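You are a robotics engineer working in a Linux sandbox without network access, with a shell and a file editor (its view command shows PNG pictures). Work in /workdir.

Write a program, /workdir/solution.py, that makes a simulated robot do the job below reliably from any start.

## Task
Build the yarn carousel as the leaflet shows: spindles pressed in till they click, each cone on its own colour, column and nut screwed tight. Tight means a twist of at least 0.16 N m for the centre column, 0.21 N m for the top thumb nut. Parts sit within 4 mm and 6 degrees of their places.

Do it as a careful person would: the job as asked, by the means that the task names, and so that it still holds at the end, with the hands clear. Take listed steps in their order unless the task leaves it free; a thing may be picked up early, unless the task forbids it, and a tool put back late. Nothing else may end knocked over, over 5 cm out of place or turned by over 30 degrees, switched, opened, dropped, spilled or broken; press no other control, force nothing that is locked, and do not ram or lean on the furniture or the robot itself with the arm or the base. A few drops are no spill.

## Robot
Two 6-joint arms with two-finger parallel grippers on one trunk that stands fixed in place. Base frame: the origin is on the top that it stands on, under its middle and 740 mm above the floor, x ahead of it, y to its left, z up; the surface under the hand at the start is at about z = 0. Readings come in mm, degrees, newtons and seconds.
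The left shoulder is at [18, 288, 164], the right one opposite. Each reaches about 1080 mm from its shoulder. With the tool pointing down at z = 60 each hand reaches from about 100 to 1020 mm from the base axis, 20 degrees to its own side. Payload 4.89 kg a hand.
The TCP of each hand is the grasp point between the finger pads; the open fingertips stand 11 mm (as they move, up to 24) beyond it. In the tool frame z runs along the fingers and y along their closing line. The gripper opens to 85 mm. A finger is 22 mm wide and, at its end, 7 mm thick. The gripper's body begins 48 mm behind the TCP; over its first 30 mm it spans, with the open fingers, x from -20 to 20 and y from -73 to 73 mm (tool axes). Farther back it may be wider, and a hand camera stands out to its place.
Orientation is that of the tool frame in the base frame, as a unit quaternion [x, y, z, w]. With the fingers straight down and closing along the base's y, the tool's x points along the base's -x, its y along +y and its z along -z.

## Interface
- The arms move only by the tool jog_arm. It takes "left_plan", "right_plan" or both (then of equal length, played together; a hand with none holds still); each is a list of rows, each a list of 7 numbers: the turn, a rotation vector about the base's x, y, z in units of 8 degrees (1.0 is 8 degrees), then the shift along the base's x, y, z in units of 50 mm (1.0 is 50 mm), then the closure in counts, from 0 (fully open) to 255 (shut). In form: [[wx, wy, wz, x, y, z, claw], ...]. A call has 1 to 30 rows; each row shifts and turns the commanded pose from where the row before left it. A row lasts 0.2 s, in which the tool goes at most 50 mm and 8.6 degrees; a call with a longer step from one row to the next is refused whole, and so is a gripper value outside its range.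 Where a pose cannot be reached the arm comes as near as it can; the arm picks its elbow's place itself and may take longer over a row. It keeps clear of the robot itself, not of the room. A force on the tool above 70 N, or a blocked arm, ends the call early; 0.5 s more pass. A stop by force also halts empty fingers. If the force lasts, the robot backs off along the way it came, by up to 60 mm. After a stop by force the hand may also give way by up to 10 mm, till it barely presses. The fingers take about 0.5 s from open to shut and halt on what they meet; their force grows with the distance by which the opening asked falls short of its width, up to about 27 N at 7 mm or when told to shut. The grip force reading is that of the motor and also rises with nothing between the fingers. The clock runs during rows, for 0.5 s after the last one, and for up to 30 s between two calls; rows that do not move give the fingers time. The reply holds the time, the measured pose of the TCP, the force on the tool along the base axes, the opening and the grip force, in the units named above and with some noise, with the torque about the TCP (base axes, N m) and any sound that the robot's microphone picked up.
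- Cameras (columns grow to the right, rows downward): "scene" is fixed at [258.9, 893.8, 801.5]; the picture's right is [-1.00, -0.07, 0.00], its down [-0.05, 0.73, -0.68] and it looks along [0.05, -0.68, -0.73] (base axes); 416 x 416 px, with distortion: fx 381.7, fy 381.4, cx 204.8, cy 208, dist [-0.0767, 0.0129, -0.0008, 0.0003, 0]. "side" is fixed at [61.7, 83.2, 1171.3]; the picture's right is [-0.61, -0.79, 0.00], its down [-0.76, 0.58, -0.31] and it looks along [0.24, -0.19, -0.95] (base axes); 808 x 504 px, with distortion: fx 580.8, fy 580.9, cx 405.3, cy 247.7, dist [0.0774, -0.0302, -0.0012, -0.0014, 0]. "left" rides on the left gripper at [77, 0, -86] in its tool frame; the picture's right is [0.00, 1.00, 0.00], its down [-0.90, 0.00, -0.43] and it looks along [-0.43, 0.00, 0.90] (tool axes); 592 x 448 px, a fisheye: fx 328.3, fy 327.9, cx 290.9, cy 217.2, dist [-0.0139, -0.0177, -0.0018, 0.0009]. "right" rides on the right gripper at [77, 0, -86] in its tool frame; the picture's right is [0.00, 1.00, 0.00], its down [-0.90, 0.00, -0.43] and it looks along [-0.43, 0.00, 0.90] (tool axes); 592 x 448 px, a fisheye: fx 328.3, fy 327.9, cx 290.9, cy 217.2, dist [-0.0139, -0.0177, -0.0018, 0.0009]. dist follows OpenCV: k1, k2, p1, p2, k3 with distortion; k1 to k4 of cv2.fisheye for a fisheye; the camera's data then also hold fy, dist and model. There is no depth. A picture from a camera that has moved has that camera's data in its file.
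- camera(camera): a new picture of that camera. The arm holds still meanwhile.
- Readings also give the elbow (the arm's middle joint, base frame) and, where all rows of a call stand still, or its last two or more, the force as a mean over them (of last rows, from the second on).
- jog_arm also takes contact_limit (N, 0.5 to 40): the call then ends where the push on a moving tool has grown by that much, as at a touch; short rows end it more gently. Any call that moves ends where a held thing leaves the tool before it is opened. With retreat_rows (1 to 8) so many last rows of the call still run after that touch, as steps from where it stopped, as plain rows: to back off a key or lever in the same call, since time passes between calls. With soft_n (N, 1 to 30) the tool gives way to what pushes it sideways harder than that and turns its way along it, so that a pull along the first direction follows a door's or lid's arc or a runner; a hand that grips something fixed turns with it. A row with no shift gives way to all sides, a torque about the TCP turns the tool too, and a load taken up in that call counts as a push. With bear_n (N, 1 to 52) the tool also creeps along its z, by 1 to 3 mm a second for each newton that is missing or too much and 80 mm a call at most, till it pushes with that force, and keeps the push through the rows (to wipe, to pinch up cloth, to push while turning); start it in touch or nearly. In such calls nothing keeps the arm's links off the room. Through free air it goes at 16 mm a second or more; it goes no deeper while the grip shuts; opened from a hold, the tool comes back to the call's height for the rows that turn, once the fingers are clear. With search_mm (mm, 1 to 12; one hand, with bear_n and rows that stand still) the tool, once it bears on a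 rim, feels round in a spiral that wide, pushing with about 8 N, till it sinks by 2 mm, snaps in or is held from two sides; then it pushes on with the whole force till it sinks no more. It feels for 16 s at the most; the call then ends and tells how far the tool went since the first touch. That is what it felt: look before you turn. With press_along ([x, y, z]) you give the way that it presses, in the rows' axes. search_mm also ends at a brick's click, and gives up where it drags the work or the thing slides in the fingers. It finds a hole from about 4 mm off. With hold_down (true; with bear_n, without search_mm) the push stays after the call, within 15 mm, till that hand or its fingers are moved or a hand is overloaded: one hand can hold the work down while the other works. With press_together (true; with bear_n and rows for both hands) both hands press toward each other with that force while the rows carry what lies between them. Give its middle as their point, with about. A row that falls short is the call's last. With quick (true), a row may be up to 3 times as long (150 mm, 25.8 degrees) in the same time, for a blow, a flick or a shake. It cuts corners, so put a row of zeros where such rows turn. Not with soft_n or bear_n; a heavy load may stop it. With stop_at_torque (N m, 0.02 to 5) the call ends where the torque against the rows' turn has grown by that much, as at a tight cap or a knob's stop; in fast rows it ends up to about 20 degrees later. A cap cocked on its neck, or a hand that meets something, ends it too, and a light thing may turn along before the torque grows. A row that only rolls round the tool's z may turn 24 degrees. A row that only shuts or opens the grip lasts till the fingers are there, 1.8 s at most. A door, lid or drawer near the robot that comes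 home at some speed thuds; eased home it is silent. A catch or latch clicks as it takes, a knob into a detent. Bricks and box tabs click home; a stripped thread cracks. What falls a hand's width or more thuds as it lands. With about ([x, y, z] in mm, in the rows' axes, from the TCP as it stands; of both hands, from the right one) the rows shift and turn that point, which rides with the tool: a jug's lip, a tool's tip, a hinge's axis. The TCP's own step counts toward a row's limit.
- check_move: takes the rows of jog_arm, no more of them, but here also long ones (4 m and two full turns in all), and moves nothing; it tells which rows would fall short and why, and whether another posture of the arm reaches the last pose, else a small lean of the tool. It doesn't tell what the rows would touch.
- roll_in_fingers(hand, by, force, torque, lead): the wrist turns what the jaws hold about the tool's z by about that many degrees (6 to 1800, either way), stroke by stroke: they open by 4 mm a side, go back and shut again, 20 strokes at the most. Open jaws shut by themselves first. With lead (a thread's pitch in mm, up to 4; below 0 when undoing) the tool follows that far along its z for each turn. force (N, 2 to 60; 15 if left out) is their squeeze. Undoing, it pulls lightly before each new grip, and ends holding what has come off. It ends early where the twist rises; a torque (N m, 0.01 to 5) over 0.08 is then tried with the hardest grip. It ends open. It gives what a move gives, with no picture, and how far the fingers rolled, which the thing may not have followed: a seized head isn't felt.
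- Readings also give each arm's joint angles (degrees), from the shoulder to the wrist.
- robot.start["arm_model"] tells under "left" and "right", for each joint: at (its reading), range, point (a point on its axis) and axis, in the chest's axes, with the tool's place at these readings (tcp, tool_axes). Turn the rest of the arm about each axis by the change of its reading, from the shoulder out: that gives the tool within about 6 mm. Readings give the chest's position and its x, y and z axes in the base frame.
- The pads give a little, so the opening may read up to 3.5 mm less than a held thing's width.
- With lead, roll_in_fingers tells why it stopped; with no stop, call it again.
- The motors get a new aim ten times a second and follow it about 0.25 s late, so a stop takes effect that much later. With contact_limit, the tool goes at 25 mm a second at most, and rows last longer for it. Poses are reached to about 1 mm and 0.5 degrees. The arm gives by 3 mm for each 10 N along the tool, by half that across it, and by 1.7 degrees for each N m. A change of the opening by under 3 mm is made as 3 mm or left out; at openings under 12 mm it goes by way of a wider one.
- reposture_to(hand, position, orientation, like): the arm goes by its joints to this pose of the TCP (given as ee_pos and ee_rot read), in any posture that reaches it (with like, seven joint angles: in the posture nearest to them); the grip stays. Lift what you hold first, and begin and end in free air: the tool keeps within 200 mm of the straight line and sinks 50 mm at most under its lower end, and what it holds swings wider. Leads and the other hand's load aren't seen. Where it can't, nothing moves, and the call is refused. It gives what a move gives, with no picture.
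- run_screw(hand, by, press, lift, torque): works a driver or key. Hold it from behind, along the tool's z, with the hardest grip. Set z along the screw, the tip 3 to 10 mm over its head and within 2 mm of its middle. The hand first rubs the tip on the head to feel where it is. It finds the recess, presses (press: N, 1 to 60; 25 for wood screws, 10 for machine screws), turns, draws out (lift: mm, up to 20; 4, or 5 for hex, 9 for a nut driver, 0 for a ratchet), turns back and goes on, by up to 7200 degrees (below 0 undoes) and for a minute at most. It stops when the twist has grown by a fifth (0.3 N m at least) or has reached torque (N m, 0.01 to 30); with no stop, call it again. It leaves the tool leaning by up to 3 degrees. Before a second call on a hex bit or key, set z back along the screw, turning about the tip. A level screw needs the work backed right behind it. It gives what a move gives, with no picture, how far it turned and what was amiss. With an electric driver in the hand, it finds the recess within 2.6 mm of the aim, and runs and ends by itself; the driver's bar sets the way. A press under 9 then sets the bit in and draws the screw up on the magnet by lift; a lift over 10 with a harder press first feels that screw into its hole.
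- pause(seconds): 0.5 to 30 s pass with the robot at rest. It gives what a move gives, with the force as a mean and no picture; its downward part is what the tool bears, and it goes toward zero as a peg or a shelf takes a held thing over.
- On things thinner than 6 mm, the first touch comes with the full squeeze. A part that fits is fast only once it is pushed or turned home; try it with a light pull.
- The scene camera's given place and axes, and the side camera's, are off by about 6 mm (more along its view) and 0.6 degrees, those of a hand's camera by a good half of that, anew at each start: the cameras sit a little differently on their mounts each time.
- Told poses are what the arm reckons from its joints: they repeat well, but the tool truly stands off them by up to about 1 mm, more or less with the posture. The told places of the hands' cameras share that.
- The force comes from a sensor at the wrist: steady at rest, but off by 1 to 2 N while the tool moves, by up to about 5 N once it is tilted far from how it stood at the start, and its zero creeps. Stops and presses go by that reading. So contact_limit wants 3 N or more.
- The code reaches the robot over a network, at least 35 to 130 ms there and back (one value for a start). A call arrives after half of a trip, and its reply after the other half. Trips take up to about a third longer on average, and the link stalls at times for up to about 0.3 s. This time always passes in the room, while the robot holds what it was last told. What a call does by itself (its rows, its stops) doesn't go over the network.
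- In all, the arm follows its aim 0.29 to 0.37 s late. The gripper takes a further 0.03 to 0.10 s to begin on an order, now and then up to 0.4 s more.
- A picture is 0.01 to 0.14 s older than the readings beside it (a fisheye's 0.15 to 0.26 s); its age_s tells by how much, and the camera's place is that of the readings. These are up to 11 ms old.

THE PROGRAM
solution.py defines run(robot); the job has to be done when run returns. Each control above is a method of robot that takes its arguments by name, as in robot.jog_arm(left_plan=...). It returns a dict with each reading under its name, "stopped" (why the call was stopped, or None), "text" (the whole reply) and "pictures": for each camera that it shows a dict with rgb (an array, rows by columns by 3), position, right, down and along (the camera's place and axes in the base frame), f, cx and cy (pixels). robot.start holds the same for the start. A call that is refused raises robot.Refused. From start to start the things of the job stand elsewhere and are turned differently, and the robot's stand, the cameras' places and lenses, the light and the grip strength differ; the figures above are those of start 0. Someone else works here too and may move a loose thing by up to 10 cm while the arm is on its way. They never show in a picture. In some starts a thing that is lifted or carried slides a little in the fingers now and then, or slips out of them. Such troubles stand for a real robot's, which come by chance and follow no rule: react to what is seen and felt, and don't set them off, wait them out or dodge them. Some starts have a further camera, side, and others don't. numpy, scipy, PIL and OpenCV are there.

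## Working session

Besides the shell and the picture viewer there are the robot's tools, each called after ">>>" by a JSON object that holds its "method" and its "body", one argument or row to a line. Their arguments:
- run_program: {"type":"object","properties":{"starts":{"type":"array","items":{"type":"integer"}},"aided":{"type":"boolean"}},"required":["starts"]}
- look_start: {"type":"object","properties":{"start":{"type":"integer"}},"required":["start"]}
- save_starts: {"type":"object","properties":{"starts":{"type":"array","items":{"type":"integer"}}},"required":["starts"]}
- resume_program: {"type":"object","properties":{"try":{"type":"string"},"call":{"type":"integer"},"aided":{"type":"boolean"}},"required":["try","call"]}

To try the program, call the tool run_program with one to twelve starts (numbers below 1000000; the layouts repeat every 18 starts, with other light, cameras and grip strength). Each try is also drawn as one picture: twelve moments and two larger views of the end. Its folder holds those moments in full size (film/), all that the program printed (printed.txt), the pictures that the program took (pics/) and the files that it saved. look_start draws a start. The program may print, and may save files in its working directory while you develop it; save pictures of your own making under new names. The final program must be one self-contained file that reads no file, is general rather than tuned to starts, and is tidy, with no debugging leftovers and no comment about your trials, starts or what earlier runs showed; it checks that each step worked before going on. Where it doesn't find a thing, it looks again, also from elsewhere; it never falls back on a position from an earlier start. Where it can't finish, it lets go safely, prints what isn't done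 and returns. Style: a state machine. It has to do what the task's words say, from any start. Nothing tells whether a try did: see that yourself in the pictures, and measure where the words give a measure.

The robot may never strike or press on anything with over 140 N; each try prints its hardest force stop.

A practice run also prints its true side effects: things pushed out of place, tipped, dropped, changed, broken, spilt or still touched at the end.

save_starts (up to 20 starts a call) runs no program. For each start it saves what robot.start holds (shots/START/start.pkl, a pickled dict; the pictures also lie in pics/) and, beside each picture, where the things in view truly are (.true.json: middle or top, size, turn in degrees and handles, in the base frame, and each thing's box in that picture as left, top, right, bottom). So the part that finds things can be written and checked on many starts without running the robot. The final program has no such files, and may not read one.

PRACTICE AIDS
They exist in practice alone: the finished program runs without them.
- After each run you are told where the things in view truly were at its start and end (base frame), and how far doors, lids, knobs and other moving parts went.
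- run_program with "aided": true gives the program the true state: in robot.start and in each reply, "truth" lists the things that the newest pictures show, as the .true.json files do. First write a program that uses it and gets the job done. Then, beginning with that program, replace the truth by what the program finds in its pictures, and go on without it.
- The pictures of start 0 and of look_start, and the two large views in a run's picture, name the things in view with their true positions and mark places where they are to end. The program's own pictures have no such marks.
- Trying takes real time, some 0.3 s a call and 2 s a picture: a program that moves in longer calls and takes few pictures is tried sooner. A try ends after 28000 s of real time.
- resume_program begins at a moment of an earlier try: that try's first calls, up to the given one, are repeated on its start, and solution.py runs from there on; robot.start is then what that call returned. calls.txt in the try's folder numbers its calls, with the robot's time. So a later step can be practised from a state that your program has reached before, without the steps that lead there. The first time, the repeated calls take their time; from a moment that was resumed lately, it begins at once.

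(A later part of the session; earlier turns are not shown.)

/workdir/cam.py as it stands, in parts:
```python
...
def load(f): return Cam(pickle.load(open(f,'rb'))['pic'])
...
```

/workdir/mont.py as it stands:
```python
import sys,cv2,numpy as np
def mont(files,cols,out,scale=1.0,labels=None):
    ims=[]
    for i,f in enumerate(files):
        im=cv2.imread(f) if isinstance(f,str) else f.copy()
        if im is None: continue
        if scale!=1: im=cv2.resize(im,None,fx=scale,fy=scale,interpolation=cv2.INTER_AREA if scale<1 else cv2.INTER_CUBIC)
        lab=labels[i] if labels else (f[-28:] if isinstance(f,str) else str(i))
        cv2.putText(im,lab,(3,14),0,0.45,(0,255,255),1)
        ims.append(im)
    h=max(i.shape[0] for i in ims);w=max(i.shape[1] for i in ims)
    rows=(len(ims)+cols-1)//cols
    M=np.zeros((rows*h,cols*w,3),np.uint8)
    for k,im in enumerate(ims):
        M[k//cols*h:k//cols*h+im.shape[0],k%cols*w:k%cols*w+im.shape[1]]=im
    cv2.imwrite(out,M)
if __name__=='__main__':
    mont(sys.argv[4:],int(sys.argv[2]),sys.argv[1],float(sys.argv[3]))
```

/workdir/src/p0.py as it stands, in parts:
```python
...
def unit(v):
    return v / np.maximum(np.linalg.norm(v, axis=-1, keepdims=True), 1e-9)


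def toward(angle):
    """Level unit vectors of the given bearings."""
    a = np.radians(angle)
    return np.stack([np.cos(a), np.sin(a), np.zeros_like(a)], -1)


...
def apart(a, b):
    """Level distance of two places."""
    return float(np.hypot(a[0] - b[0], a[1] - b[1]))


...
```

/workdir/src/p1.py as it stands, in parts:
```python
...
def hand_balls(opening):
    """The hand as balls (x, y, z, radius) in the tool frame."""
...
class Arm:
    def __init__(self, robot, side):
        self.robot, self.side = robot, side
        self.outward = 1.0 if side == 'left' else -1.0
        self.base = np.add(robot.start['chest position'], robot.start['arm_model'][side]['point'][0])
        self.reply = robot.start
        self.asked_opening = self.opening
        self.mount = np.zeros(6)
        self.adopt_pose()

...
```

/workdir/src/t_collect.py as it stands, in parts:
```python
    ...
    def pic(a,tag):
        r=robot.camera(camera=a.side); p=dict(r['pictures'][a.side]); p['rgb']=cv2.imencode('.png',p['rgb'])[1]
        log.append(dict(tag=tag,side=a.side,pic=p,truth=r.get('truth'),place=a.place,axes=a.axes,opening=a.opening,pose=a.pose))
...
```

```bash
cd /workdir; cat > data.py <<'E'
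import pickle,cv2,glob,numpy as np
def logs(pat='runs/018_start*'):
    out={}
    for d in sorted(glob.glob(pat)):
        L=pickle.load(open(d+'/log.pkl','rb'))
        for e in L: e['pic']['rgb']=cv2.imdecode(e['pic']['rgb'],1)
        out[int(d.split('start')[-1])]=L
    return out
E
python3 - <<'E'
from data import *; from mont import mont
D=logs()
for s in D: print(s,[e['tag'].split()[-1][:4] for e in D[s]])
ims=[];lab=[]
for s,tags in ((19,['thrust ring','turntable','yarn guide','centre column']),(20,['felt needle pad','yarn cone','cone spindle','centre column']),(22,['thrust ring','yarn cone','cone spindle','yarn guide'])):
    for t in tags:
        e=[e for e in D[s] if e['tag']==t][-1]; ims.append(e['pic']['rgb'][60:400,126:466,::-1]); lab.append(f'{s} {t}')
mont(ims,4,'v/a.png',1.4,lab)
E
```

```text
18 ['surv', 'surv', 'surv', 'surv', 'surv', 'foot', 'foot', 'foot', 'foot', 'ring', 'turn', 'guid', 'colu', 'surv', 'surv', 'surv', 'surv', 'surv', 'foot', 'foot', 'foot', 'foot', 'cone', 'cone', 'cone', 'pad', 'spin', 'spin']
19 ['surv', 'surv', 'surv', 'surv', 'surv', 'foot', 'foot', 'foot', 'foot', 'ring', 'turn', 'guid', 'colu', 'surv', 'surv', 'surv', 'surv', 'surv', 'foot', 'foot', 'foot', 'foot', 'cone', 'cone', 'cone', 'pad', 'spin', 'spin']
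20 ['surv', 'surv', 'surv', 'surv', 'surv', 'foot', 'foot', 'foot', 'foot', 'ring', 'turn', 'guid', 'colu', 'surv', 'surv', 'surv', 'surv', 'surv', 'foot', 'foot', 'foot', 'foot', 'cone', 'cone', 'cone', 'pad', 'spin', 'spin']
21 ['surv', 'surv', 'surv', 'surv', 'surv', 'foot', 'foot', 'foot', 'foot', 'ring', 'turn', 'guid', 'colu', 'surv', 'surv', 'surv', 'surv', 'surv', 'foot', 'foot', 'foot', 'foot', 'cone', 'cone', 'cone', 'spin', 'spin']
22 ['surv', 'surv', 'surv', 'surv', 'surv', 'foot', 'foot', 'foot', 'foot', 'ring', 'turn', 'cone', 'guid', 'colu', 'surv', 'surv', 'surv', 'surv', 'surv', 'foot', 'foot', 'foot', 'foot', 'cone', 'cone', 'pad', 'spin', 'spin']
23 ['surv', 'surv', 'surv', 'surv', 'surv', 'foot', 'foot', 'foot', 'foot', 'turn', 'guid', 'colu', 'surv', 'surv', 'surv', 'surv', 'surv', 'foot', 'foot', 'foot', 'foot', 'ring', 'cone', 'cone', 'cone', 'pad', 'spin', 'spin']
```

View /workdir/v/a.png

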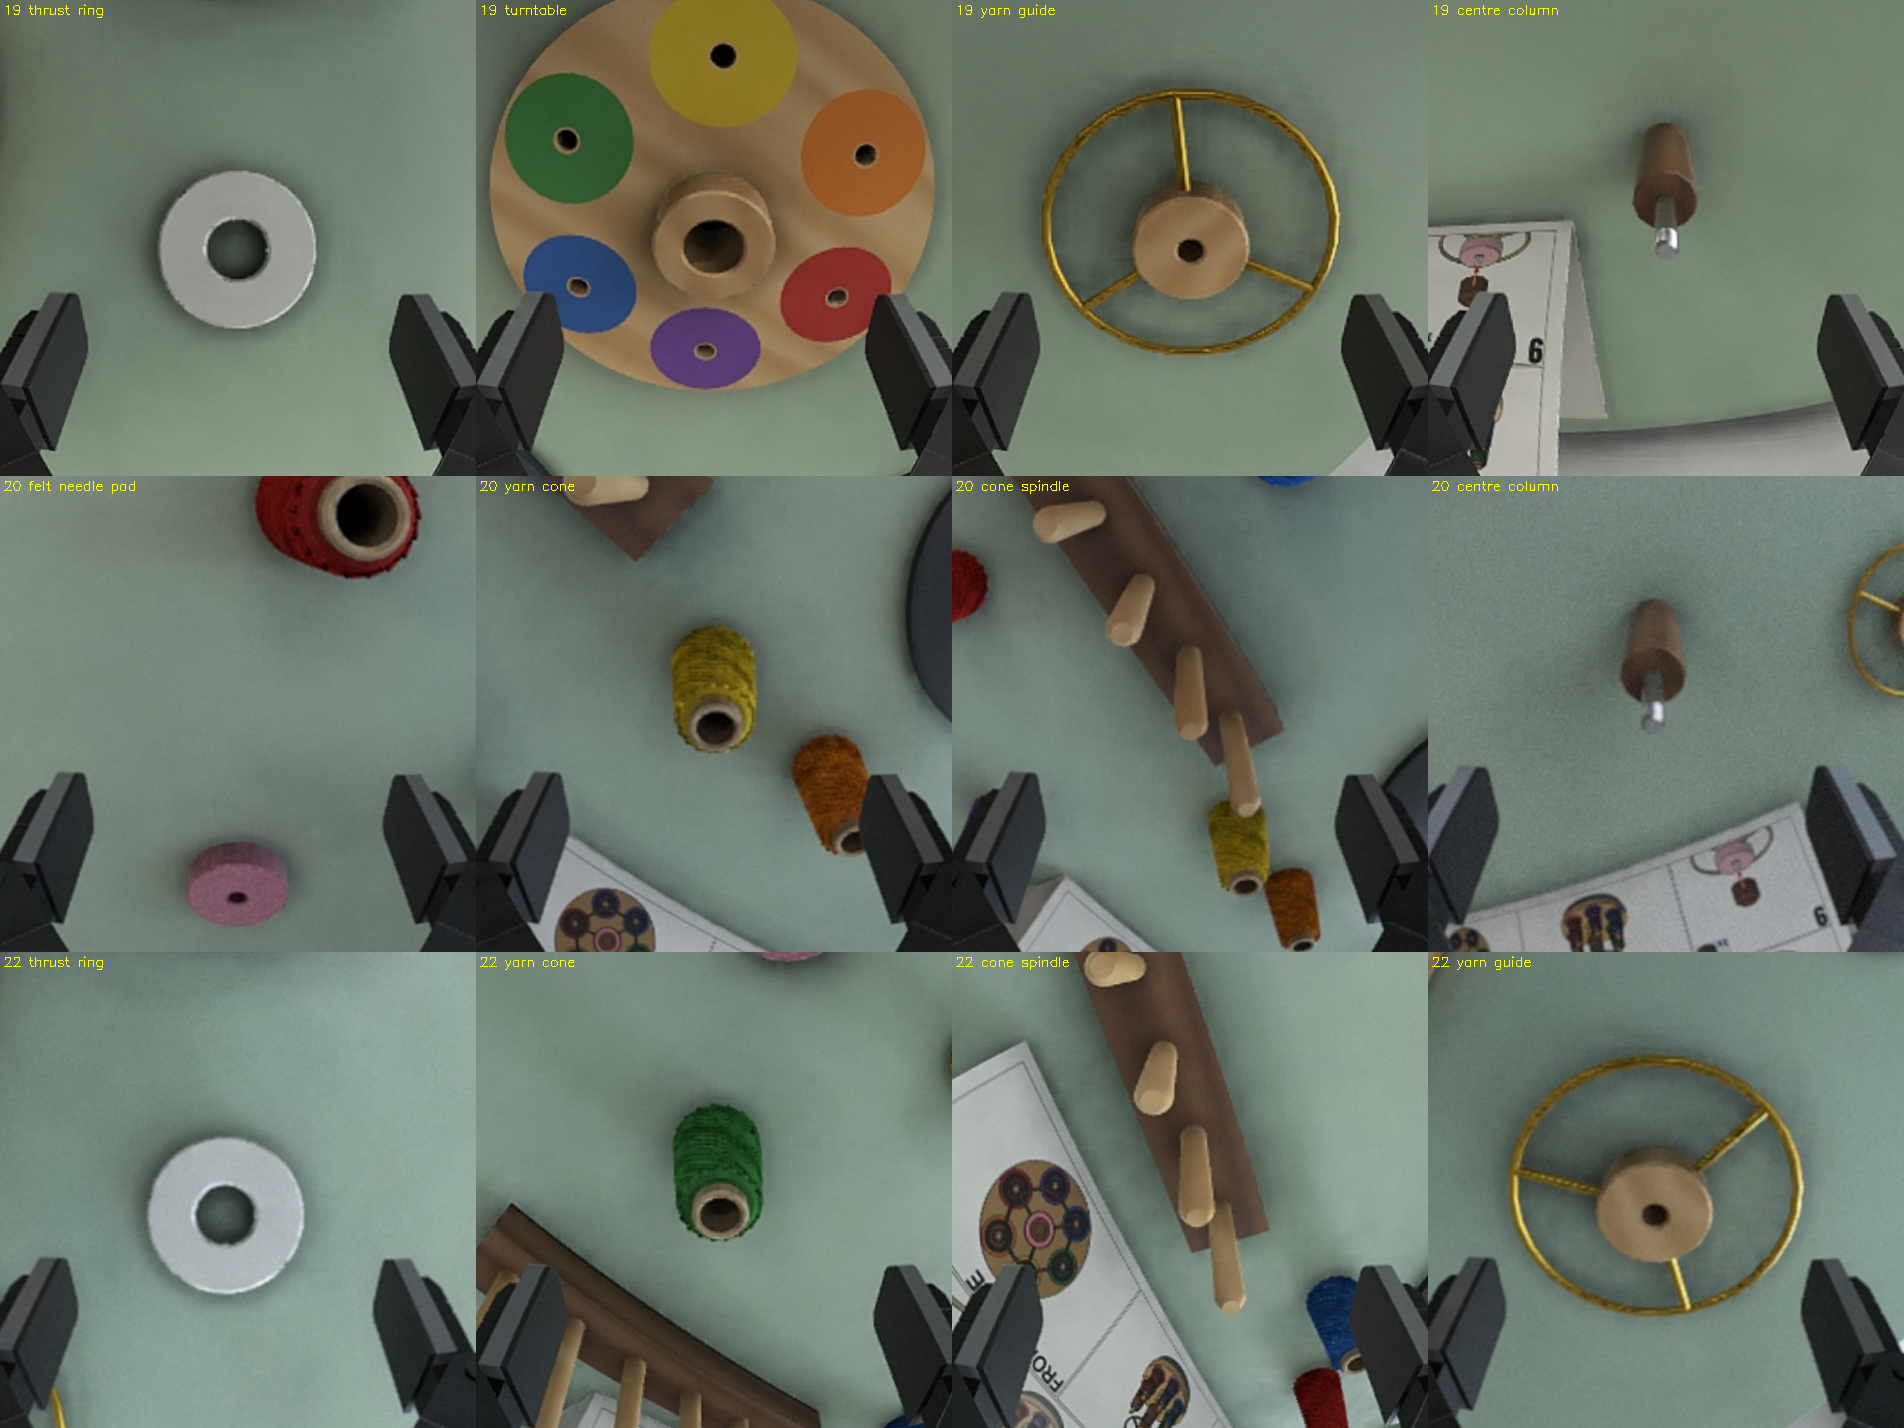

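```bash
cd /workdir/src; cat > p2.py <<'E'

# ---------------------------------------------------------------------------------------------
# The parts as solids of revolution, and their outlines
# ---------------------------------------------------------------------------------------------

COLOURS = ('red', 'orange', 'yellow', 'green', 'blue', 'purple')
SOCKET_CIRCLE = 62.0
SOCKETS = SOCKET_CIRCLE * toward(60.0 * np.arange(6))


@dataclass(frozen=True)
class Shape:
    """drums: (z0, r0, z1, r1) about the axis, the main one first; marks: circles (x, y, z, r) on top faces."""
    drums: tuple
    marks: tuple = ()
    band: float = 4.0

    @property
    def height(self):
        return max(drum[2] for drum in self.drums)

    @property
    def radius(self):
        return max(max(drum[1], drum[3]) for drum in self.drums)


FOOT = Shape(((0, 80, 12, 80),), band=8.0)
RING = Shape(((0, 27, 8, 27),), ((0, 0, 8, 10.5),))
TURNTABLE = Shape(((0, 88, 16, 88), (16, 20.7, 34, 20.7)),
                  ((0, 0, 34, 10.5),) + tuple((x, y, 16, r) for x, y, _ in SOCKETS for r in (24.0, 4.2)), band=8.0)
SPINDLE = Shape(((12, 6, 85, 6), (85, 6, 87, 4.5), (0, 4, 12, 4)), band=2.5)
CONE = Shape(((0, 19.5, 58, 14.5), (58, 10, 64, 10)), ((0, 0, 64, 7),))
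COLUMN = Shape(((0, 14, 85, 14), (85, 4, 128, 4)))
GUIDE = Shape(((0, 20, 16, 20),), ((0, 0, 16, 4.5),))
PAD = Shape(((0, 24, 16, 24),), ((0, 0, 16, 4.7),))
NUT = Shape(((0, 16, 20, 16),))


@dataclass
class Solid:
    """A shape somewhere: the middle of its underside, and its axes as columns, the last one upward."""
    shape: Shape
    origin: np.ndarray
    axes: np.ndarray = field(default_factory=lambda: np.eye(3))

    @property
    def axis(self):
        return self.axes[:, 2]

    def point(self, local):
        return self.origin + np.asarray(local, float) @ self.axes.T

    def hides(self, points, eye, skip=None, margin=-0.4):
        """Which of the points lie behind this solid, seen from the eye."""
        start, sight = (points - self.origin) @ self.axes, (eye - points) @ self.axes
        hidden = np.zeros(points.shape[:-1], bool)
        climb = np.where(np.abs(sight[..., 2]) < 1e-6, 1e-6, sight[..., 2])
        nearest = -(start[..., :2] * sight[..., :2]).sum(-1) / ((sight[..., :2] ** 2).sum(-1) + 1e-9)
        for index, (z0, r0, z1, r1) in enumerate(self.shape.drums):
            if index != skip:
                a, b = (z0 + 0.2 - start[..., 2]) / climb, (z1 - 0.2 - start[..., 2]) / climb
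                enter, leave = np.maximum(np.minimum(a, b), 0.0), np.minimum(np.maximum(a, b), 1.0)
                at = start + np.clip(nearest, enter, np.maximum(enter, leave))[..., None] * sight
                radius = r0 + (r1 - r0) * (at[..., 2] - z0) / (z1 - z0)
                hidden |= (leave > enter) & (np.hypot(at[..., 0], at[..., 1]) < radius + margin)
        return hidden

    def edges(self, eye):
        """Points on the outline and on the marks that the eye sees, with the directions across them."""
        found = []
        for index, drum in enumerate(self.shape.drums):
            points, across, seen = (v[0] for v in drum_outline(drum, self.origin[None], self.axis[None], eye, 2.5))
            seen = seen & ~self.hides(points, eye, index)
            found.append((points[seen], across[seen]))
        if (eye - self.origin) @ self.axis > self.shape.height:
            for x, y, z, radius in self.shape.marks:
                angles = np.linspace(0, 360, int(14 + radius), endpoint=False)
                points = self.point([x, y, z] + radius * toward(angles))
                across = unit(np.cross(toward(angles + 90.0) @ self.axes.T, eye - points))
                seen = ~self.hides(points, eye)
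                found.append((points[seen], across[seen]))
        return [np.vstack(column) for column in zip(*found)]


def drum_outline(drum, origins, axes, eye, spacing):
    """For many poses of one drum: points that may be on its outline, the way outward, and which are on it."""
    z0, r0, z1, r1 = drum
    origins, axes = origins[:, None], axes[:, None]
    height = ((eye - origins) * axes).sum(-1, keepdims=True)
    beside = eye - origins - height * axes + 1e-6
    e1 = unit(beside)
    e2 = np.cross(axes, e1)
    grazing = (r0 + (r1 - r0) * (height - z0) / (z1 - z0)) / np.linalg.norm(beside, axis=-1, keepdims=True)
    count = int(np.clip(2 * np.pi * max(r0, r1) / spacing, 12, 90))
    angles = (np.arange(count)[:, None] + 0.5) * 2 * np.pi / count
    radial, tangent = np.cos(angles) * e1 + np.sin(angles) * e2, np.cos(angles) * e2 - np.sin(angles) * e1
    facing = np.cos(angles) > grazing
    points = [origins + z0 * axes + r0 * radial, origins + z1 * axes + r1 * radial]
    tangents = [tangent, tangent]
    on = [facing == (height > z0), facing != (height > z1)]
    steps = int(np.clip((z1 - z0) / (1.6 * spacing), 1, 20))
    along = (np.arange(steps)[:, None] + 0.5) / steps
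    cosine = np.clip(grazing, -1, 1)
    for side in (-1, 1):
        outward = cosine * e1 + side * np.sqrt(1 - cosine ** 2) * e2
        low, high = origins + z0 * axes + r0 * outward, origins + z1 * axes + r1 * outward
        points.append(low + along * (high - low))
        tangents.append(np.repeat(high - low, steps, 1))
        on.append(np.repeat(np.abs(grazing) < 1, steps, 1))
    points = np.concatenate(points, 1)
    across = unit(np.cross(np.concatenate(tangents, 1), eye - points))
    across *= np.sign((across * (points - origins - (z0 + z1) / 2 * axes)).sum(-1, keepdims=True))
    return points, across, np.concatenate(on, 1)[..., 0]


# ---------------------------------------------------------------------------------------------
# Pictures
# ---------------------------------------------------------------------------------------------

class Picture:
    """A picture of a hand's fisheye camera, placed with the correction known for its mount."""

    def __init__(self, data, mount, tcp, tool_axes, opening):
        self.rgb = np.asarray(data['rgb'], np.float32)
        self.focus, self.centre = np.array([data['f'], data['fy']]), np.array([data['cx'], data['cy']])
        self.distortion = np.asarray(data['dist'], float)
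        self.told_eye = np.asarray(data['position'], float)
        self.told_axes = Rotation.from_matrix(np.array([data['right'], data['down'], data['along']]).T).as_matrix()
        self.remount(mount)
        self.tcp, self.tool_axes = tcp, tool_axes
        balls = hand_balls(opening)[3:]
        balls = balls[np.abs(balls[:, 0]) < 30]
        self.fingers = np.c_[tcp + balls[:, :3] @ tool_axes.T, balls[:, 3] + 1.5]
        luma = self.rgb @ np.float32([0.3, 0.55, 0.15])
        planes = np.dstack([luma, 1.3 * (self.rgb[..., 0] - luma), 1.1 * (self.rgb[..., 2] - luma)])
        self.smooth = cv2.GaussianBlur(planes, (0, 0), 0.7) * (120.0 / np.percentile(luma, 70))
        self.masks = {}

    def remount(self, mount):
        self.eye = self.told_eye + self.told_axes @ mount[:3]
        self.axes = self.told_axes @ Rotation.from_rotvec(mount[3:]).as_matrix()

    def project(self, points):
        local = (points - self.eye) @ self.axes
        off = np.hypot(local[..., 0], local[..., 1]) + 1e-9
        angle = np.arctan2(off, local[..., 2])
        square, k = np.minimum(angle, 1.3) ** 2, self.distortion
        bent = angle * (1 + square * (k[0] + square * (k[1] + square * (k[2] + square * k[3]))))
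        return local[..., :2] * (bent / off)[..., None] * self.focus + self.centre

    def shows(self, points, blockers=()):
        """Which of the points are in the frame, and hidden neither by the fingers nor by the blockers."""
        pixels = self.project(points)
        size = np.array(self.rgb.shape[1::-1])
        seen = ((pixels > 5) & (pixels < size - 6)).all(-1) & (np.linalg.norm(pixels - self.centre, axis=-1) < 315)
        sight, fingers = points - self.eye, self.fingers[:, :3] - self.eye
        distance, away = np.linalg.norm(sight, axis=-1, keepdims=True), np.linalg.norm(fingers, axis=1)
        along = (sight / distance) @ fingers.T
        seen &= ~((away ** 2 - along ** 2 < self.fingers[:, 3] ** 2) & (along < distance + 4)).any(-1)
        for solid in blockers:
            seen &= ~solid.hides(points, self.eye, margin=1.5)
        return seen

    def edge_offsets(self, pixels, normals, reach):
        """From each pixel along its normal: the way to the most likely edge, and that edge's strength."""
        offsets = np.arange(-reach - 1.0, reach + 1.01, 0.5)
        sideways = normals[:, ::-1] * [1, -1]
        profile = 0.0
        for side in (-1.0, 0.0, 1.0):
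            at = ((pixels + side * sideways)[:, None] + offsets[:, None] * normals[:, None]).astype(np.float32)
            profile = profile + cv2.remap(self.smooth, at[..., 0], at[..., 1], cv2.INTER_CUBIC) / 3
        slope, offsets = np.linalg.norm(profile[:, 2:] - profile[:, :-2], axis=-1), offsets[1:-1]
        before, here, after = slope[:, :-2], slope[:, 1:-1], slope[:, 2:]
        merit = np.sqrt(here) * ((here >= before) & (here > after)) * np.exp(-0.5 * (offsets[1:-1] / reach) ** 2)
        best = (np.arange(len(pixels)), merit.argmax(1))
        bend = np.minimum(before[best] - 2 * here[best] + after[best], -1e-6)
        return (offsets[1:-1][best[1]] + 0.25 * np.clip((before[best] - after[best]) / bend, -1, 1),
                here[best] * (merit[best] > 0))


UPRIGHT = np.diag([30.0, 30.0, 0.0, 0.0, 0.0, 0.5])
MOUNT_SPREAD = np.array([3.0, 3.0, 3.0, 0.007, 0.007, 0.007])


def fit_edges(solid, pictures, freedom=UPRIGHT, reach=4.0, blockers=(), mount=None):
    """Moves the solid till its edges lie on those in the pictures; gives the share of them that match.

    The columns of freedom are the shifts and turns it may make, each as long as is likely.
    A mount that is given is corrected in place, along with the solid.
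    """
    basis = np.zeros((12, freedom.shape[1] + 6))
    basis[:6, :-6] = freedom
    moved = np.zeros(basis.shape[1])
    if mount is not None:
        basis[6:, -6:] = np.diag(MOUNT_SPREAD)
        moved[-6:] = mount / MOUNT_SPREAD
    for reach in np.maximum(reach * 0.72 ** np.arange(8), 1.5):
        slopes, misses, strengths = [], [], []
        for picture in pictures:
            points, across = solid.edges(picture.eye)
            seen = picture.shows(points, blockers)
            if not seen.any():
                continue
            points, across = points[seen], across[seen]
            pixels = picture.project(points)
            normals = unit(picture.project(points + 0.1 * across) - pixels)
            gain = np.stack([((picture.project(points + 0.1 * e) - pixels) * normals).sum(1) / 0.1
                             for e in np.eye(3)], 1)
            slopes.append(np.c_[gain, np.cross(points - solid.origin, gain), -gain @ picture.axes,
                                -np.cross(points - picture.eye, gain) @ picture.axes] @ basis)
            miss, strength = picture.edge_offsets(pixels, normals, reach)
            misses.append(miss)
            strengths.append(strength)
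        if sum(map(len, misses)) < 12:
            return 0.0
        slopes, misses, strengths = np.vstack(slopes), np.concatenate(misses), np.concatenate(strengths)
        trust, step = np.clip((strengths - 2.0) / 8.0, 0.0, 1.0), np.zeros(len(moved))
        for scale in (1.0, 0.5, 0.3):
            weights = trust / (1 + ((misses - slopes @ step) / (scale * reach)) ** 2) ** 2
            step = np.linalg.solve(slopes.T @ (weights[:, None] * slopes) + np.eye(len(moved)),
                                   slopes.T @ (weights * misses) - moved)
        moved += step
        change = basis @ step
        solid.origin = solid.origin + change[:3]
        solid.axes = Rotation.from_rotvec(change[3:6]).as_matrix() @ solid.axes
        if mount is not None:
            mount += change[6:]
            for picture in pictures:
                picture.remount(mount)
    return float(((np.abs(misses) < 1.0) & (strengths > 4.0)).mean())

E
cat > ../dev.py <<'E'
import os,glob,pickle,cv2,numpy as np,types
def build(parts=None):
    parts=parts or sorted(glob.glob('/workdir/src/p[0-9].py'))
    return ''.join(open(p).read() for p in parts)
import sys
S=types.ModuleType('S'); sys.modules['S']=S; exec(compile(build(),'S','exec'),S.__dict__)
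from data import logs
from mont import mont
def P(e,mount=None): return S.Picture(e['pic'],np.zeros(6) if mount is None else mount,e['place'],e['axes'],e['opening'])
def tr(e,name): return [t for t in e['truth'] if name in t['name']]
def draw(pic,solids,half=None,scale=3,blockers=()):
    im=cv2.resize(np.clip(pic.rgb[:,:,::-1]*130/np.percentile(pic.rgb,70),0,255).astype(np.uint8),None,fx=scale,fy=scale,interpolation=cv2.INTER_CUBIC)
    for s in solids:
        p,_=s.edges(pic.eye); ok=pic.shows(p,blockers)
        for (u,v),o in zip((pic.project(p)+.5)*scale-.5,ok):
            if abs(u)<1e4 and abs(v)<1e4: cv2.circle(im,(int(round(u*16)),int(round(v*16))),16,(0,0,255) if o else (255,128,0),-1,cv2.LINE_AA,4)
    if half:
        c=((pic.project(solids[0].point([0,0,solids[0].shape.height/2]))+.5)*scale).astype(int); h=half*scale
        im=cv2.copyMakeBorder(im,h,h,h,h,0)[max(c[1],0):c[1]+2*h,max(c[0],0):c[0]+2*h]
    return im
E
cd ..; cat > t1.py <<'E'
from dev import *
import time
np.set_printoptions(precision=2,suppress=True,linewidth=160)
D=logs(); M={}
for s,L in D.items():
    for side in ('left','right'):
        E=[e for e in L if e['side']==side and e['tag']=='foot']
        T=[tr(e,'foot')[0]['centre'] for e in E]
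        E=[e for e,t in zip(E,T) if t==T[-1]]
        m=np.zeros(6); pics=[P(e) for e in E]
        f=S.Solid(S.FOOT,np.array([T[-1][0],T[-1][1],0.]))
        t=time.time(); q=S.fit_edges(f,pics,reach=12,mount=m); q=S.fit_edges(f,pics,reach=3,mount=m)
        each=[]
        for p in pics:
            g=S.Solid(S.FOOT,f.origin.copy()); S.fit_edges(g,[p]); each.append((g.origin-f.origin)[:2])
        print(s,side,len(E),round(q,2),f.origin[:2]-T[-1][:2],m[:3],np.degrees(m[3:]),np.array(each).ravel(),round(time.time()-t,2))
        M[s,side]=m
pickle.dump(M,open('mounts.pkl','wb'))
E
python3 t1.py
```

```text
18 left 4 0.82 [ 0.2  -0.33] [ 2.4   4.56 -9.65] [-0.07 -0.01 -0.18] [ 0.02  0.02  0.05  0.07  0.95 -0.82 -0.13  0.05] 0.08
18 right 4 0.92 [-1.96  0.07] [1.56 2.67 1.91] [-0.21  0.16 -0.02] [-0.1   0.08 -0.13 -0.03  0.51  0.5   0.02 -0.31] 0.08
19 left 4 0.89 [0.29 1.24] [-2.34  0.64 -1.47] [-0.44  0.02 -0.16] [-0.02  0.14  0.09  0.01  0.63 -0.87 -0.09  0.11] 0.08
19 right 4 0.9 [-0.21 -0.73] [ 2.15 -2.98 -5.39] [-0.52  0.07 -0.07] [-0.1   0.   -0.3  -0.15  0.25  0.34  0.06 -0.15] 0.08
20 left 4 0.84 [0.35 0.55] [1.2  3.01 0.06] [0.01 0.43 0.27] [-0.07 -0.09  0.01  0.13  0.77 -1.09 -0.06  0.  ] 0.08
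20 right 4 0.87 [-1.79  0.22] [-1.48 -0.66 -6.51] [-0.21 -0.13 -0.21] [-0.13  0.01  0.02  0.06  0.73  0.92 -0.07 -0.09] 0.08
21 left 4 0.88 [-0.49  0.34] [-0.25  2.11 -5.45] [0.1  0.21 0.24] [-0.1  -0.02 -0.02  0.12  0.68 -0.88 -0.05  0.01] 0.09
21 right 4 0.88 [ 0.75 -0.65] [ 1.34  1.08 -0.89] [-0.12 -0.16 -0.05] [-0.05  0.06 -0.05 -0.06  0.38  1.14  0.03 -0.06] 0.09
22 left 4 0.9 [1.09 0.64] [ 1.79 -2.74 -3.48] [-0.3   0.02 -0.09] [-0.07  0.15 -0.01  0.05  0.65 -0.69 -0.05  0.01] 0.08
22 right 4 0.91 [-1.04 -0.75] [-4.22 -3.82  2.92] [-0.22  0.01 -0.16] [-0.09 -0.09 -0.02  0.09  0.45  0.75 -0.11 -0.12] 0.08
23 left 4 0.82 [ 0.62 -0.09] [ 0.48  1.87 -7.6 ] [-0.38  0.1   0.03] [-0.05  0.04  0.    0.06  0.64 -1.02 -0.03  0.01] 0.08
23 right 4 0.77 [-0.31 -1.26] [-2.02  1.74 -9.43] [-0.08  0.05 -0.22] [-0.02  0.07  0.01  0.08  0.74  1.31 -0.08 -0.12] 0.08
```

```bash
cd /workdir; cat > t1.py <<'E'
from dev import *
np.set_printoptions(precision=2,suppress=True,linewidth=160)
D=logs()
sets=[]
for s,L in D.items():
    for side in ('left','right'):
        E=[e for e in L if e['side']==side and e['tag']=='foot']
        T=[tr(e,'foot')[0]['centre'] for e in E]
        sets.append(([P(e) for e in E],T[-1],side))
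for R,H in ((80,12),(80,10),(80,14),(79.5,12),(80.5,12),(81,12),(81.5,12)):
    sh=S.Shape(((0,R,H,R),)); out=[]
    for pics,T,side in sets:
        m=np.zeros(6)
        for p in pics: p.remount(m)
        f=S.Solid(sh,np.array([T[0],T[1],0.]))
        S.fit_edges(f,pics,reach=12,mount=m); q=S.fit_edges(f,pics,reach=3,mount=m)
        g=S.Solid(sh,f.origin.copy()); S.fit_edges(g,[pics[2]]); d=(g.origin-f.origin)@pics[2].tool_axes
        zs=[]
        for p in pics:
            g=S.Solid(sh,f.origin.copy()); S.fit_edges(g,[p],np.diag([30,30,30,0,0,0.])); zs.append(g.origin[2])
        out.append([q,m[2],d[0],d[1],*zs])
    print(R,H,np.mean(out,0),np.std(out,0)[1])
pics,T,_=sets[3]; m=np.zeros(6); f=S.Solid(S.FOOT,np.array([T[0],T[1],0.]))
for p in pics: p.remount(m)
S.fit_edges(f,pics,reach=12,mount=m)
mont([draw(p,[f],120,4) for p in pics[1:3]],2,'v/a.png',.9)
E
python3 t1.py
```

```text
80 12 [ 0.87 -3.75 -1.    0.02 -0.51 -0.07  0.   -0.02] 4.078714250342705
80 10 [ 0.96 -1.9  -0.36 -0.02 -0.54 -0.12  0.07 -0.03] 4.03575395308795
80 14 [ 0.81 -5.62 -1.69  0.09 -0.44  0.03 -0.05  0.05] 4.055845635603524
79.5 12 [ 0.94 -2.21 -0.66 -0.    0.08 -0.19 -0.09 -0.11] 4.051942283212781
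80.5 12 [ 0.83 -5.26 -1.35  0.05 -1.11  0.02  0.05  0.07] 4.080634878740084
81 12 [ 0.8  -6.73 -1.66  0.1  -1.75  0.04  0.05  0.09] 4.095044014434724
81.5 12 [ 0.77 -8.15 -1.94  0.09 -2.45  0.03 -0.01  0.08] 4.111396438871675
```

View /workdir/v/a.png

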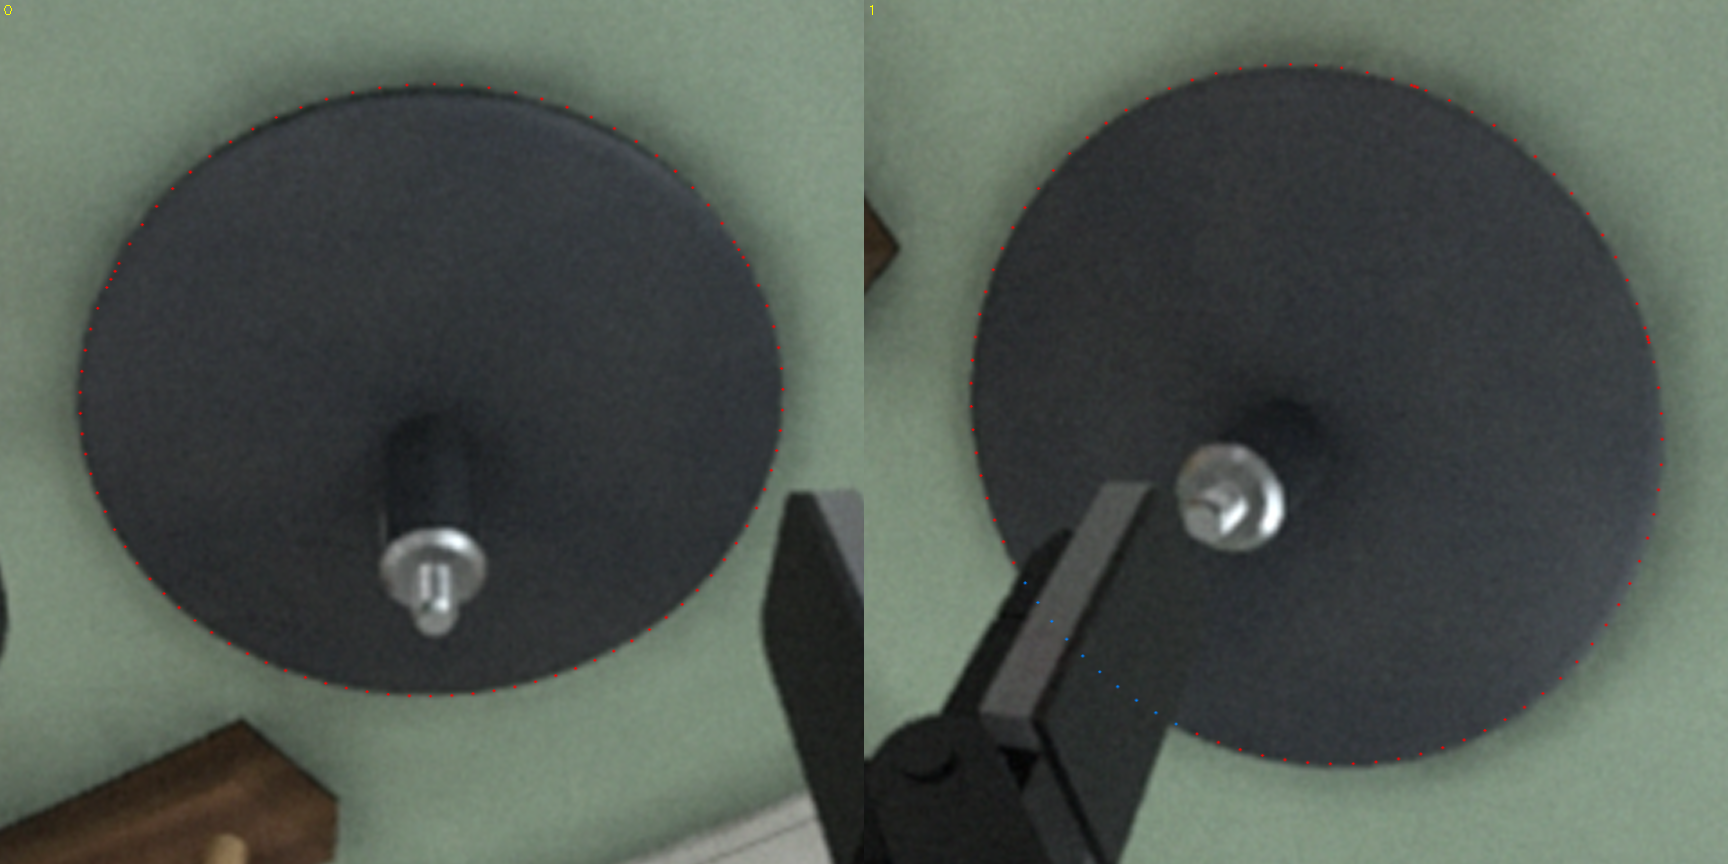

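```bash
cd /workdir; sed -i 's/FOOT = Shape(((0, 80, 12, 80),)/FOOT = Shape(((0, 79.9, 9, 79.9),)/' src/p2.py; cat > t1.py <<'E'
from dev import *
np.set_printoptions(precision=2,suppress=True,linewidth=160)
D=logs(); M={}
for s,L in D.items():
    for side in ('left','right'):
        E=[e for e in L if e['side']==side and e['tag']=='foot']
        T=tr(E[-1],'foot')[0]['centre']
        m=np.zeros(6); pics=[P(e) for e in E]
        f=S.Solid(S.FOOT,np.array([T[0],T[1],0.]))
        S.fit_edges(f,pics,reach=12,mount=m); q=S.fit_edges(f,pics,reach=3,mount=m); M[s,side]=m
        print(s,side,round(q,2),f.origin[:2]-T[:2],m[:3],np.degrees(m[3:]))
pickle.dump(M,open('mounts.pkl','wb'))
def cases(tag,z=0):
    out=[]
    for s,L in D.items():
        for e in L:
            if e['tag']==tag:
                c=e['place']+50*e['axes'][:,2]
                t=min(tr(e,tag),key=lambda t:S.apart(t['centre'],c))
                if S.apart(t['centre'],c)<15: out.append((P(e,M[s,e['side']]),np.array([*t['centre'][:2],z],float),t['yaw']))
    return out
def cost(sh,C,show=False,blk=None):
    tot=[];errs=[];ims=[]
    for p,o,yaw in C:
        f=S.Solid(sh,o.copy(),S.Rotation.from_euler('z',yaw,degrees=True).as_matrix())
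        q=S.fit_edges(f,[p],reach=3)
        pts,ac=f.edges(p.eye); ok=p.shows(pts); pts,ac=pts[ok],ac[ok]; px=p.project(pts); n=S.unit(p.project(pts+.1*ac)-px)
        m,st=p.edge_offsets(px,n,2.5); tot.append(np.mean(np.where(st>3,m*m/(m*m+.8),1))); errs.append([*((f.origin-o)@p.tool_axes)[:2],q])
        if show: ims.append(draw(p,[f],show,4))
    return (np.mean(tot),np.array(errs),ims) if show else np.mean(tot)
def tune(name,mk,x,C,half):
    x=np.array(x,float); c=cost(mk(*x),C)
    for st in (1,.5,.25):
        imp=True
        while imp:
            imp=False
            for i in range(len(x)):
                for d in (st,-st):
                    y=x.copy(); y[i]+=d; cy=cost(mk(*y),C)
                    if cy<c-1e-3: x,c,imp=y,cy,True
    c,e,ims=cost(mk(*x),C,half); print(name,x,round(c,3),'err',e.mean(0),e.std(0)); return [cv2.resize(i,(440,440)) for i in ims[1:3]]
Sh=S.Shape; I=[]
I+=tune('ring',lambda r,h,b:Sh(((0,r,h,r),),((0,0,8,b),)),[27,8,10.5],cases('thrust ring'),70)
I+=tune('tt',lambda r,h,d,s,b,hr:Sh(((0,r,h,r),(16,hr,34,hr)),((0,0,34,b),)+tuple((x,y,16,q) for x,y,_ in S.SOCKETS for q in (d,s))),[88,16,24,4.2,10.5,20.7],cases('turntable')[:4],170)
I+=tune('cone',lambda r0,z1,r1,rc,b,z0:Sh(((z0,r0,z1,r1),(z1,rc,64,rc)),((0,0,64,b),)),[19.5,58,14.5,10,7,0],cases('yarn cone')[:10],70)
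I+=tune('col',lambda r,h,rs,t:Sh(((0,r,h,r),(h,rs,t,rs))),[14,85,4,128],cases('centre column'),70)
I+=tune('guide',lambda r,h,b:Sh(((0,r,h,r),),((0,0,16,b),)),[20,16,4.5],cases('yarn guide'),70)
I+=tune('pad',lambda r,h,b:Sh(((0,r,h,r),),((0,0,16,b),)),[24,16,4.7],cases('felt needle pad'),70)
I+=tune('spin',lambda z0,r,z1,rt:Sh(((z0,r,z1,r),(z1,r,87,rt))),[12,6,85,4.5],cases('cone spindle',12),70)
mont(I,4,'v/a.png')
E
time python3 t1.py
```

```text
18 left 0.94 [ 0.2  -0.33] [ 2.3   3.39 -6.6 ] [-0.04  0.03 -0.23]
18 right 0.95 [-2.01 -0.18] [1.75 2.37 4.67] [-0.03  0.11 -0.  ]
19 left 1.0 [0.26 1.27] [-2.35 -0.41  1.52] [-0.39  0.05 -0.25]
19 right 0.99 [-0.72 -0.63] [ 2.43 -2.59 -1.81] [-0.22  0.05 -0.09]
20 left 0.98 [0.34 0.55] [1.19 1.89 3.15] [0.06 0.44 0.26]
20 right 0.97 [-1.79  0.22] [-1.47 -1.89 -3.48] [-0.19 -0.14 -0.15]
21 left 0.99 [-0.5   0.37] [-0.2   1.02 -2.43] [0.15 0.19 0.29]
21 right 0.99 [ 0.74 -0.65] [ 1.37 -0.12  2.12] [-0.1  -0.19  0.06]
22 left 0.96 [1.05 0.71] [ 1.78 -3.67 -0.41] [-0.22  0.02 -0.11]
22 right 0.98 [-1.08 -0.82] [-4.22 -4.8   5.81] [-0.16  0.   -0.11]
23 left 0.95 [ 0.63 -0.1 ] [ 0.53  0.64 -4.62] [-0.36  0.09  0.06]
23 right 0.9 [-0.29 -1.21] [-2.01  0.21 -6.42] [-0.11  0.03 -0.14]
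ring [27.   6.5 10. ] 0.222 err [-0.37  0.29  0.84] [0.92 0.17 0.13]
tt [87.5  17.   24.    5.2  10.25 20.7 ] 0.155 err [0.7  0.65 0.92] [0.43 0.56 0.01]
cone [19.5  57.5  14.5   9.25  6.5   5.25] 0.15 err [1.19 0.82 0.96] [0.65 0.95 0.02]
col [ 13.5  84.5   4.  127. ] 0.214 err [-0.26  0.37  0.87] [0.41 0.3  0.02]
guide [20.  14.5  5. ] 0.212 err [-0.88  0.56  0.85] [0.7  0.43 0.03]
pad [24.   14.25  4.45] 0.189 err [0.54 0.22 0.87] [0.62 0.83 0.03]
spin [15.5  6.  84.   4.5] 0.193 err [1.76 0.31 0.85] [1.02 0.82 0.16]
real	0m40.236s
user	0m39.672s
sys	0m0.868s
```

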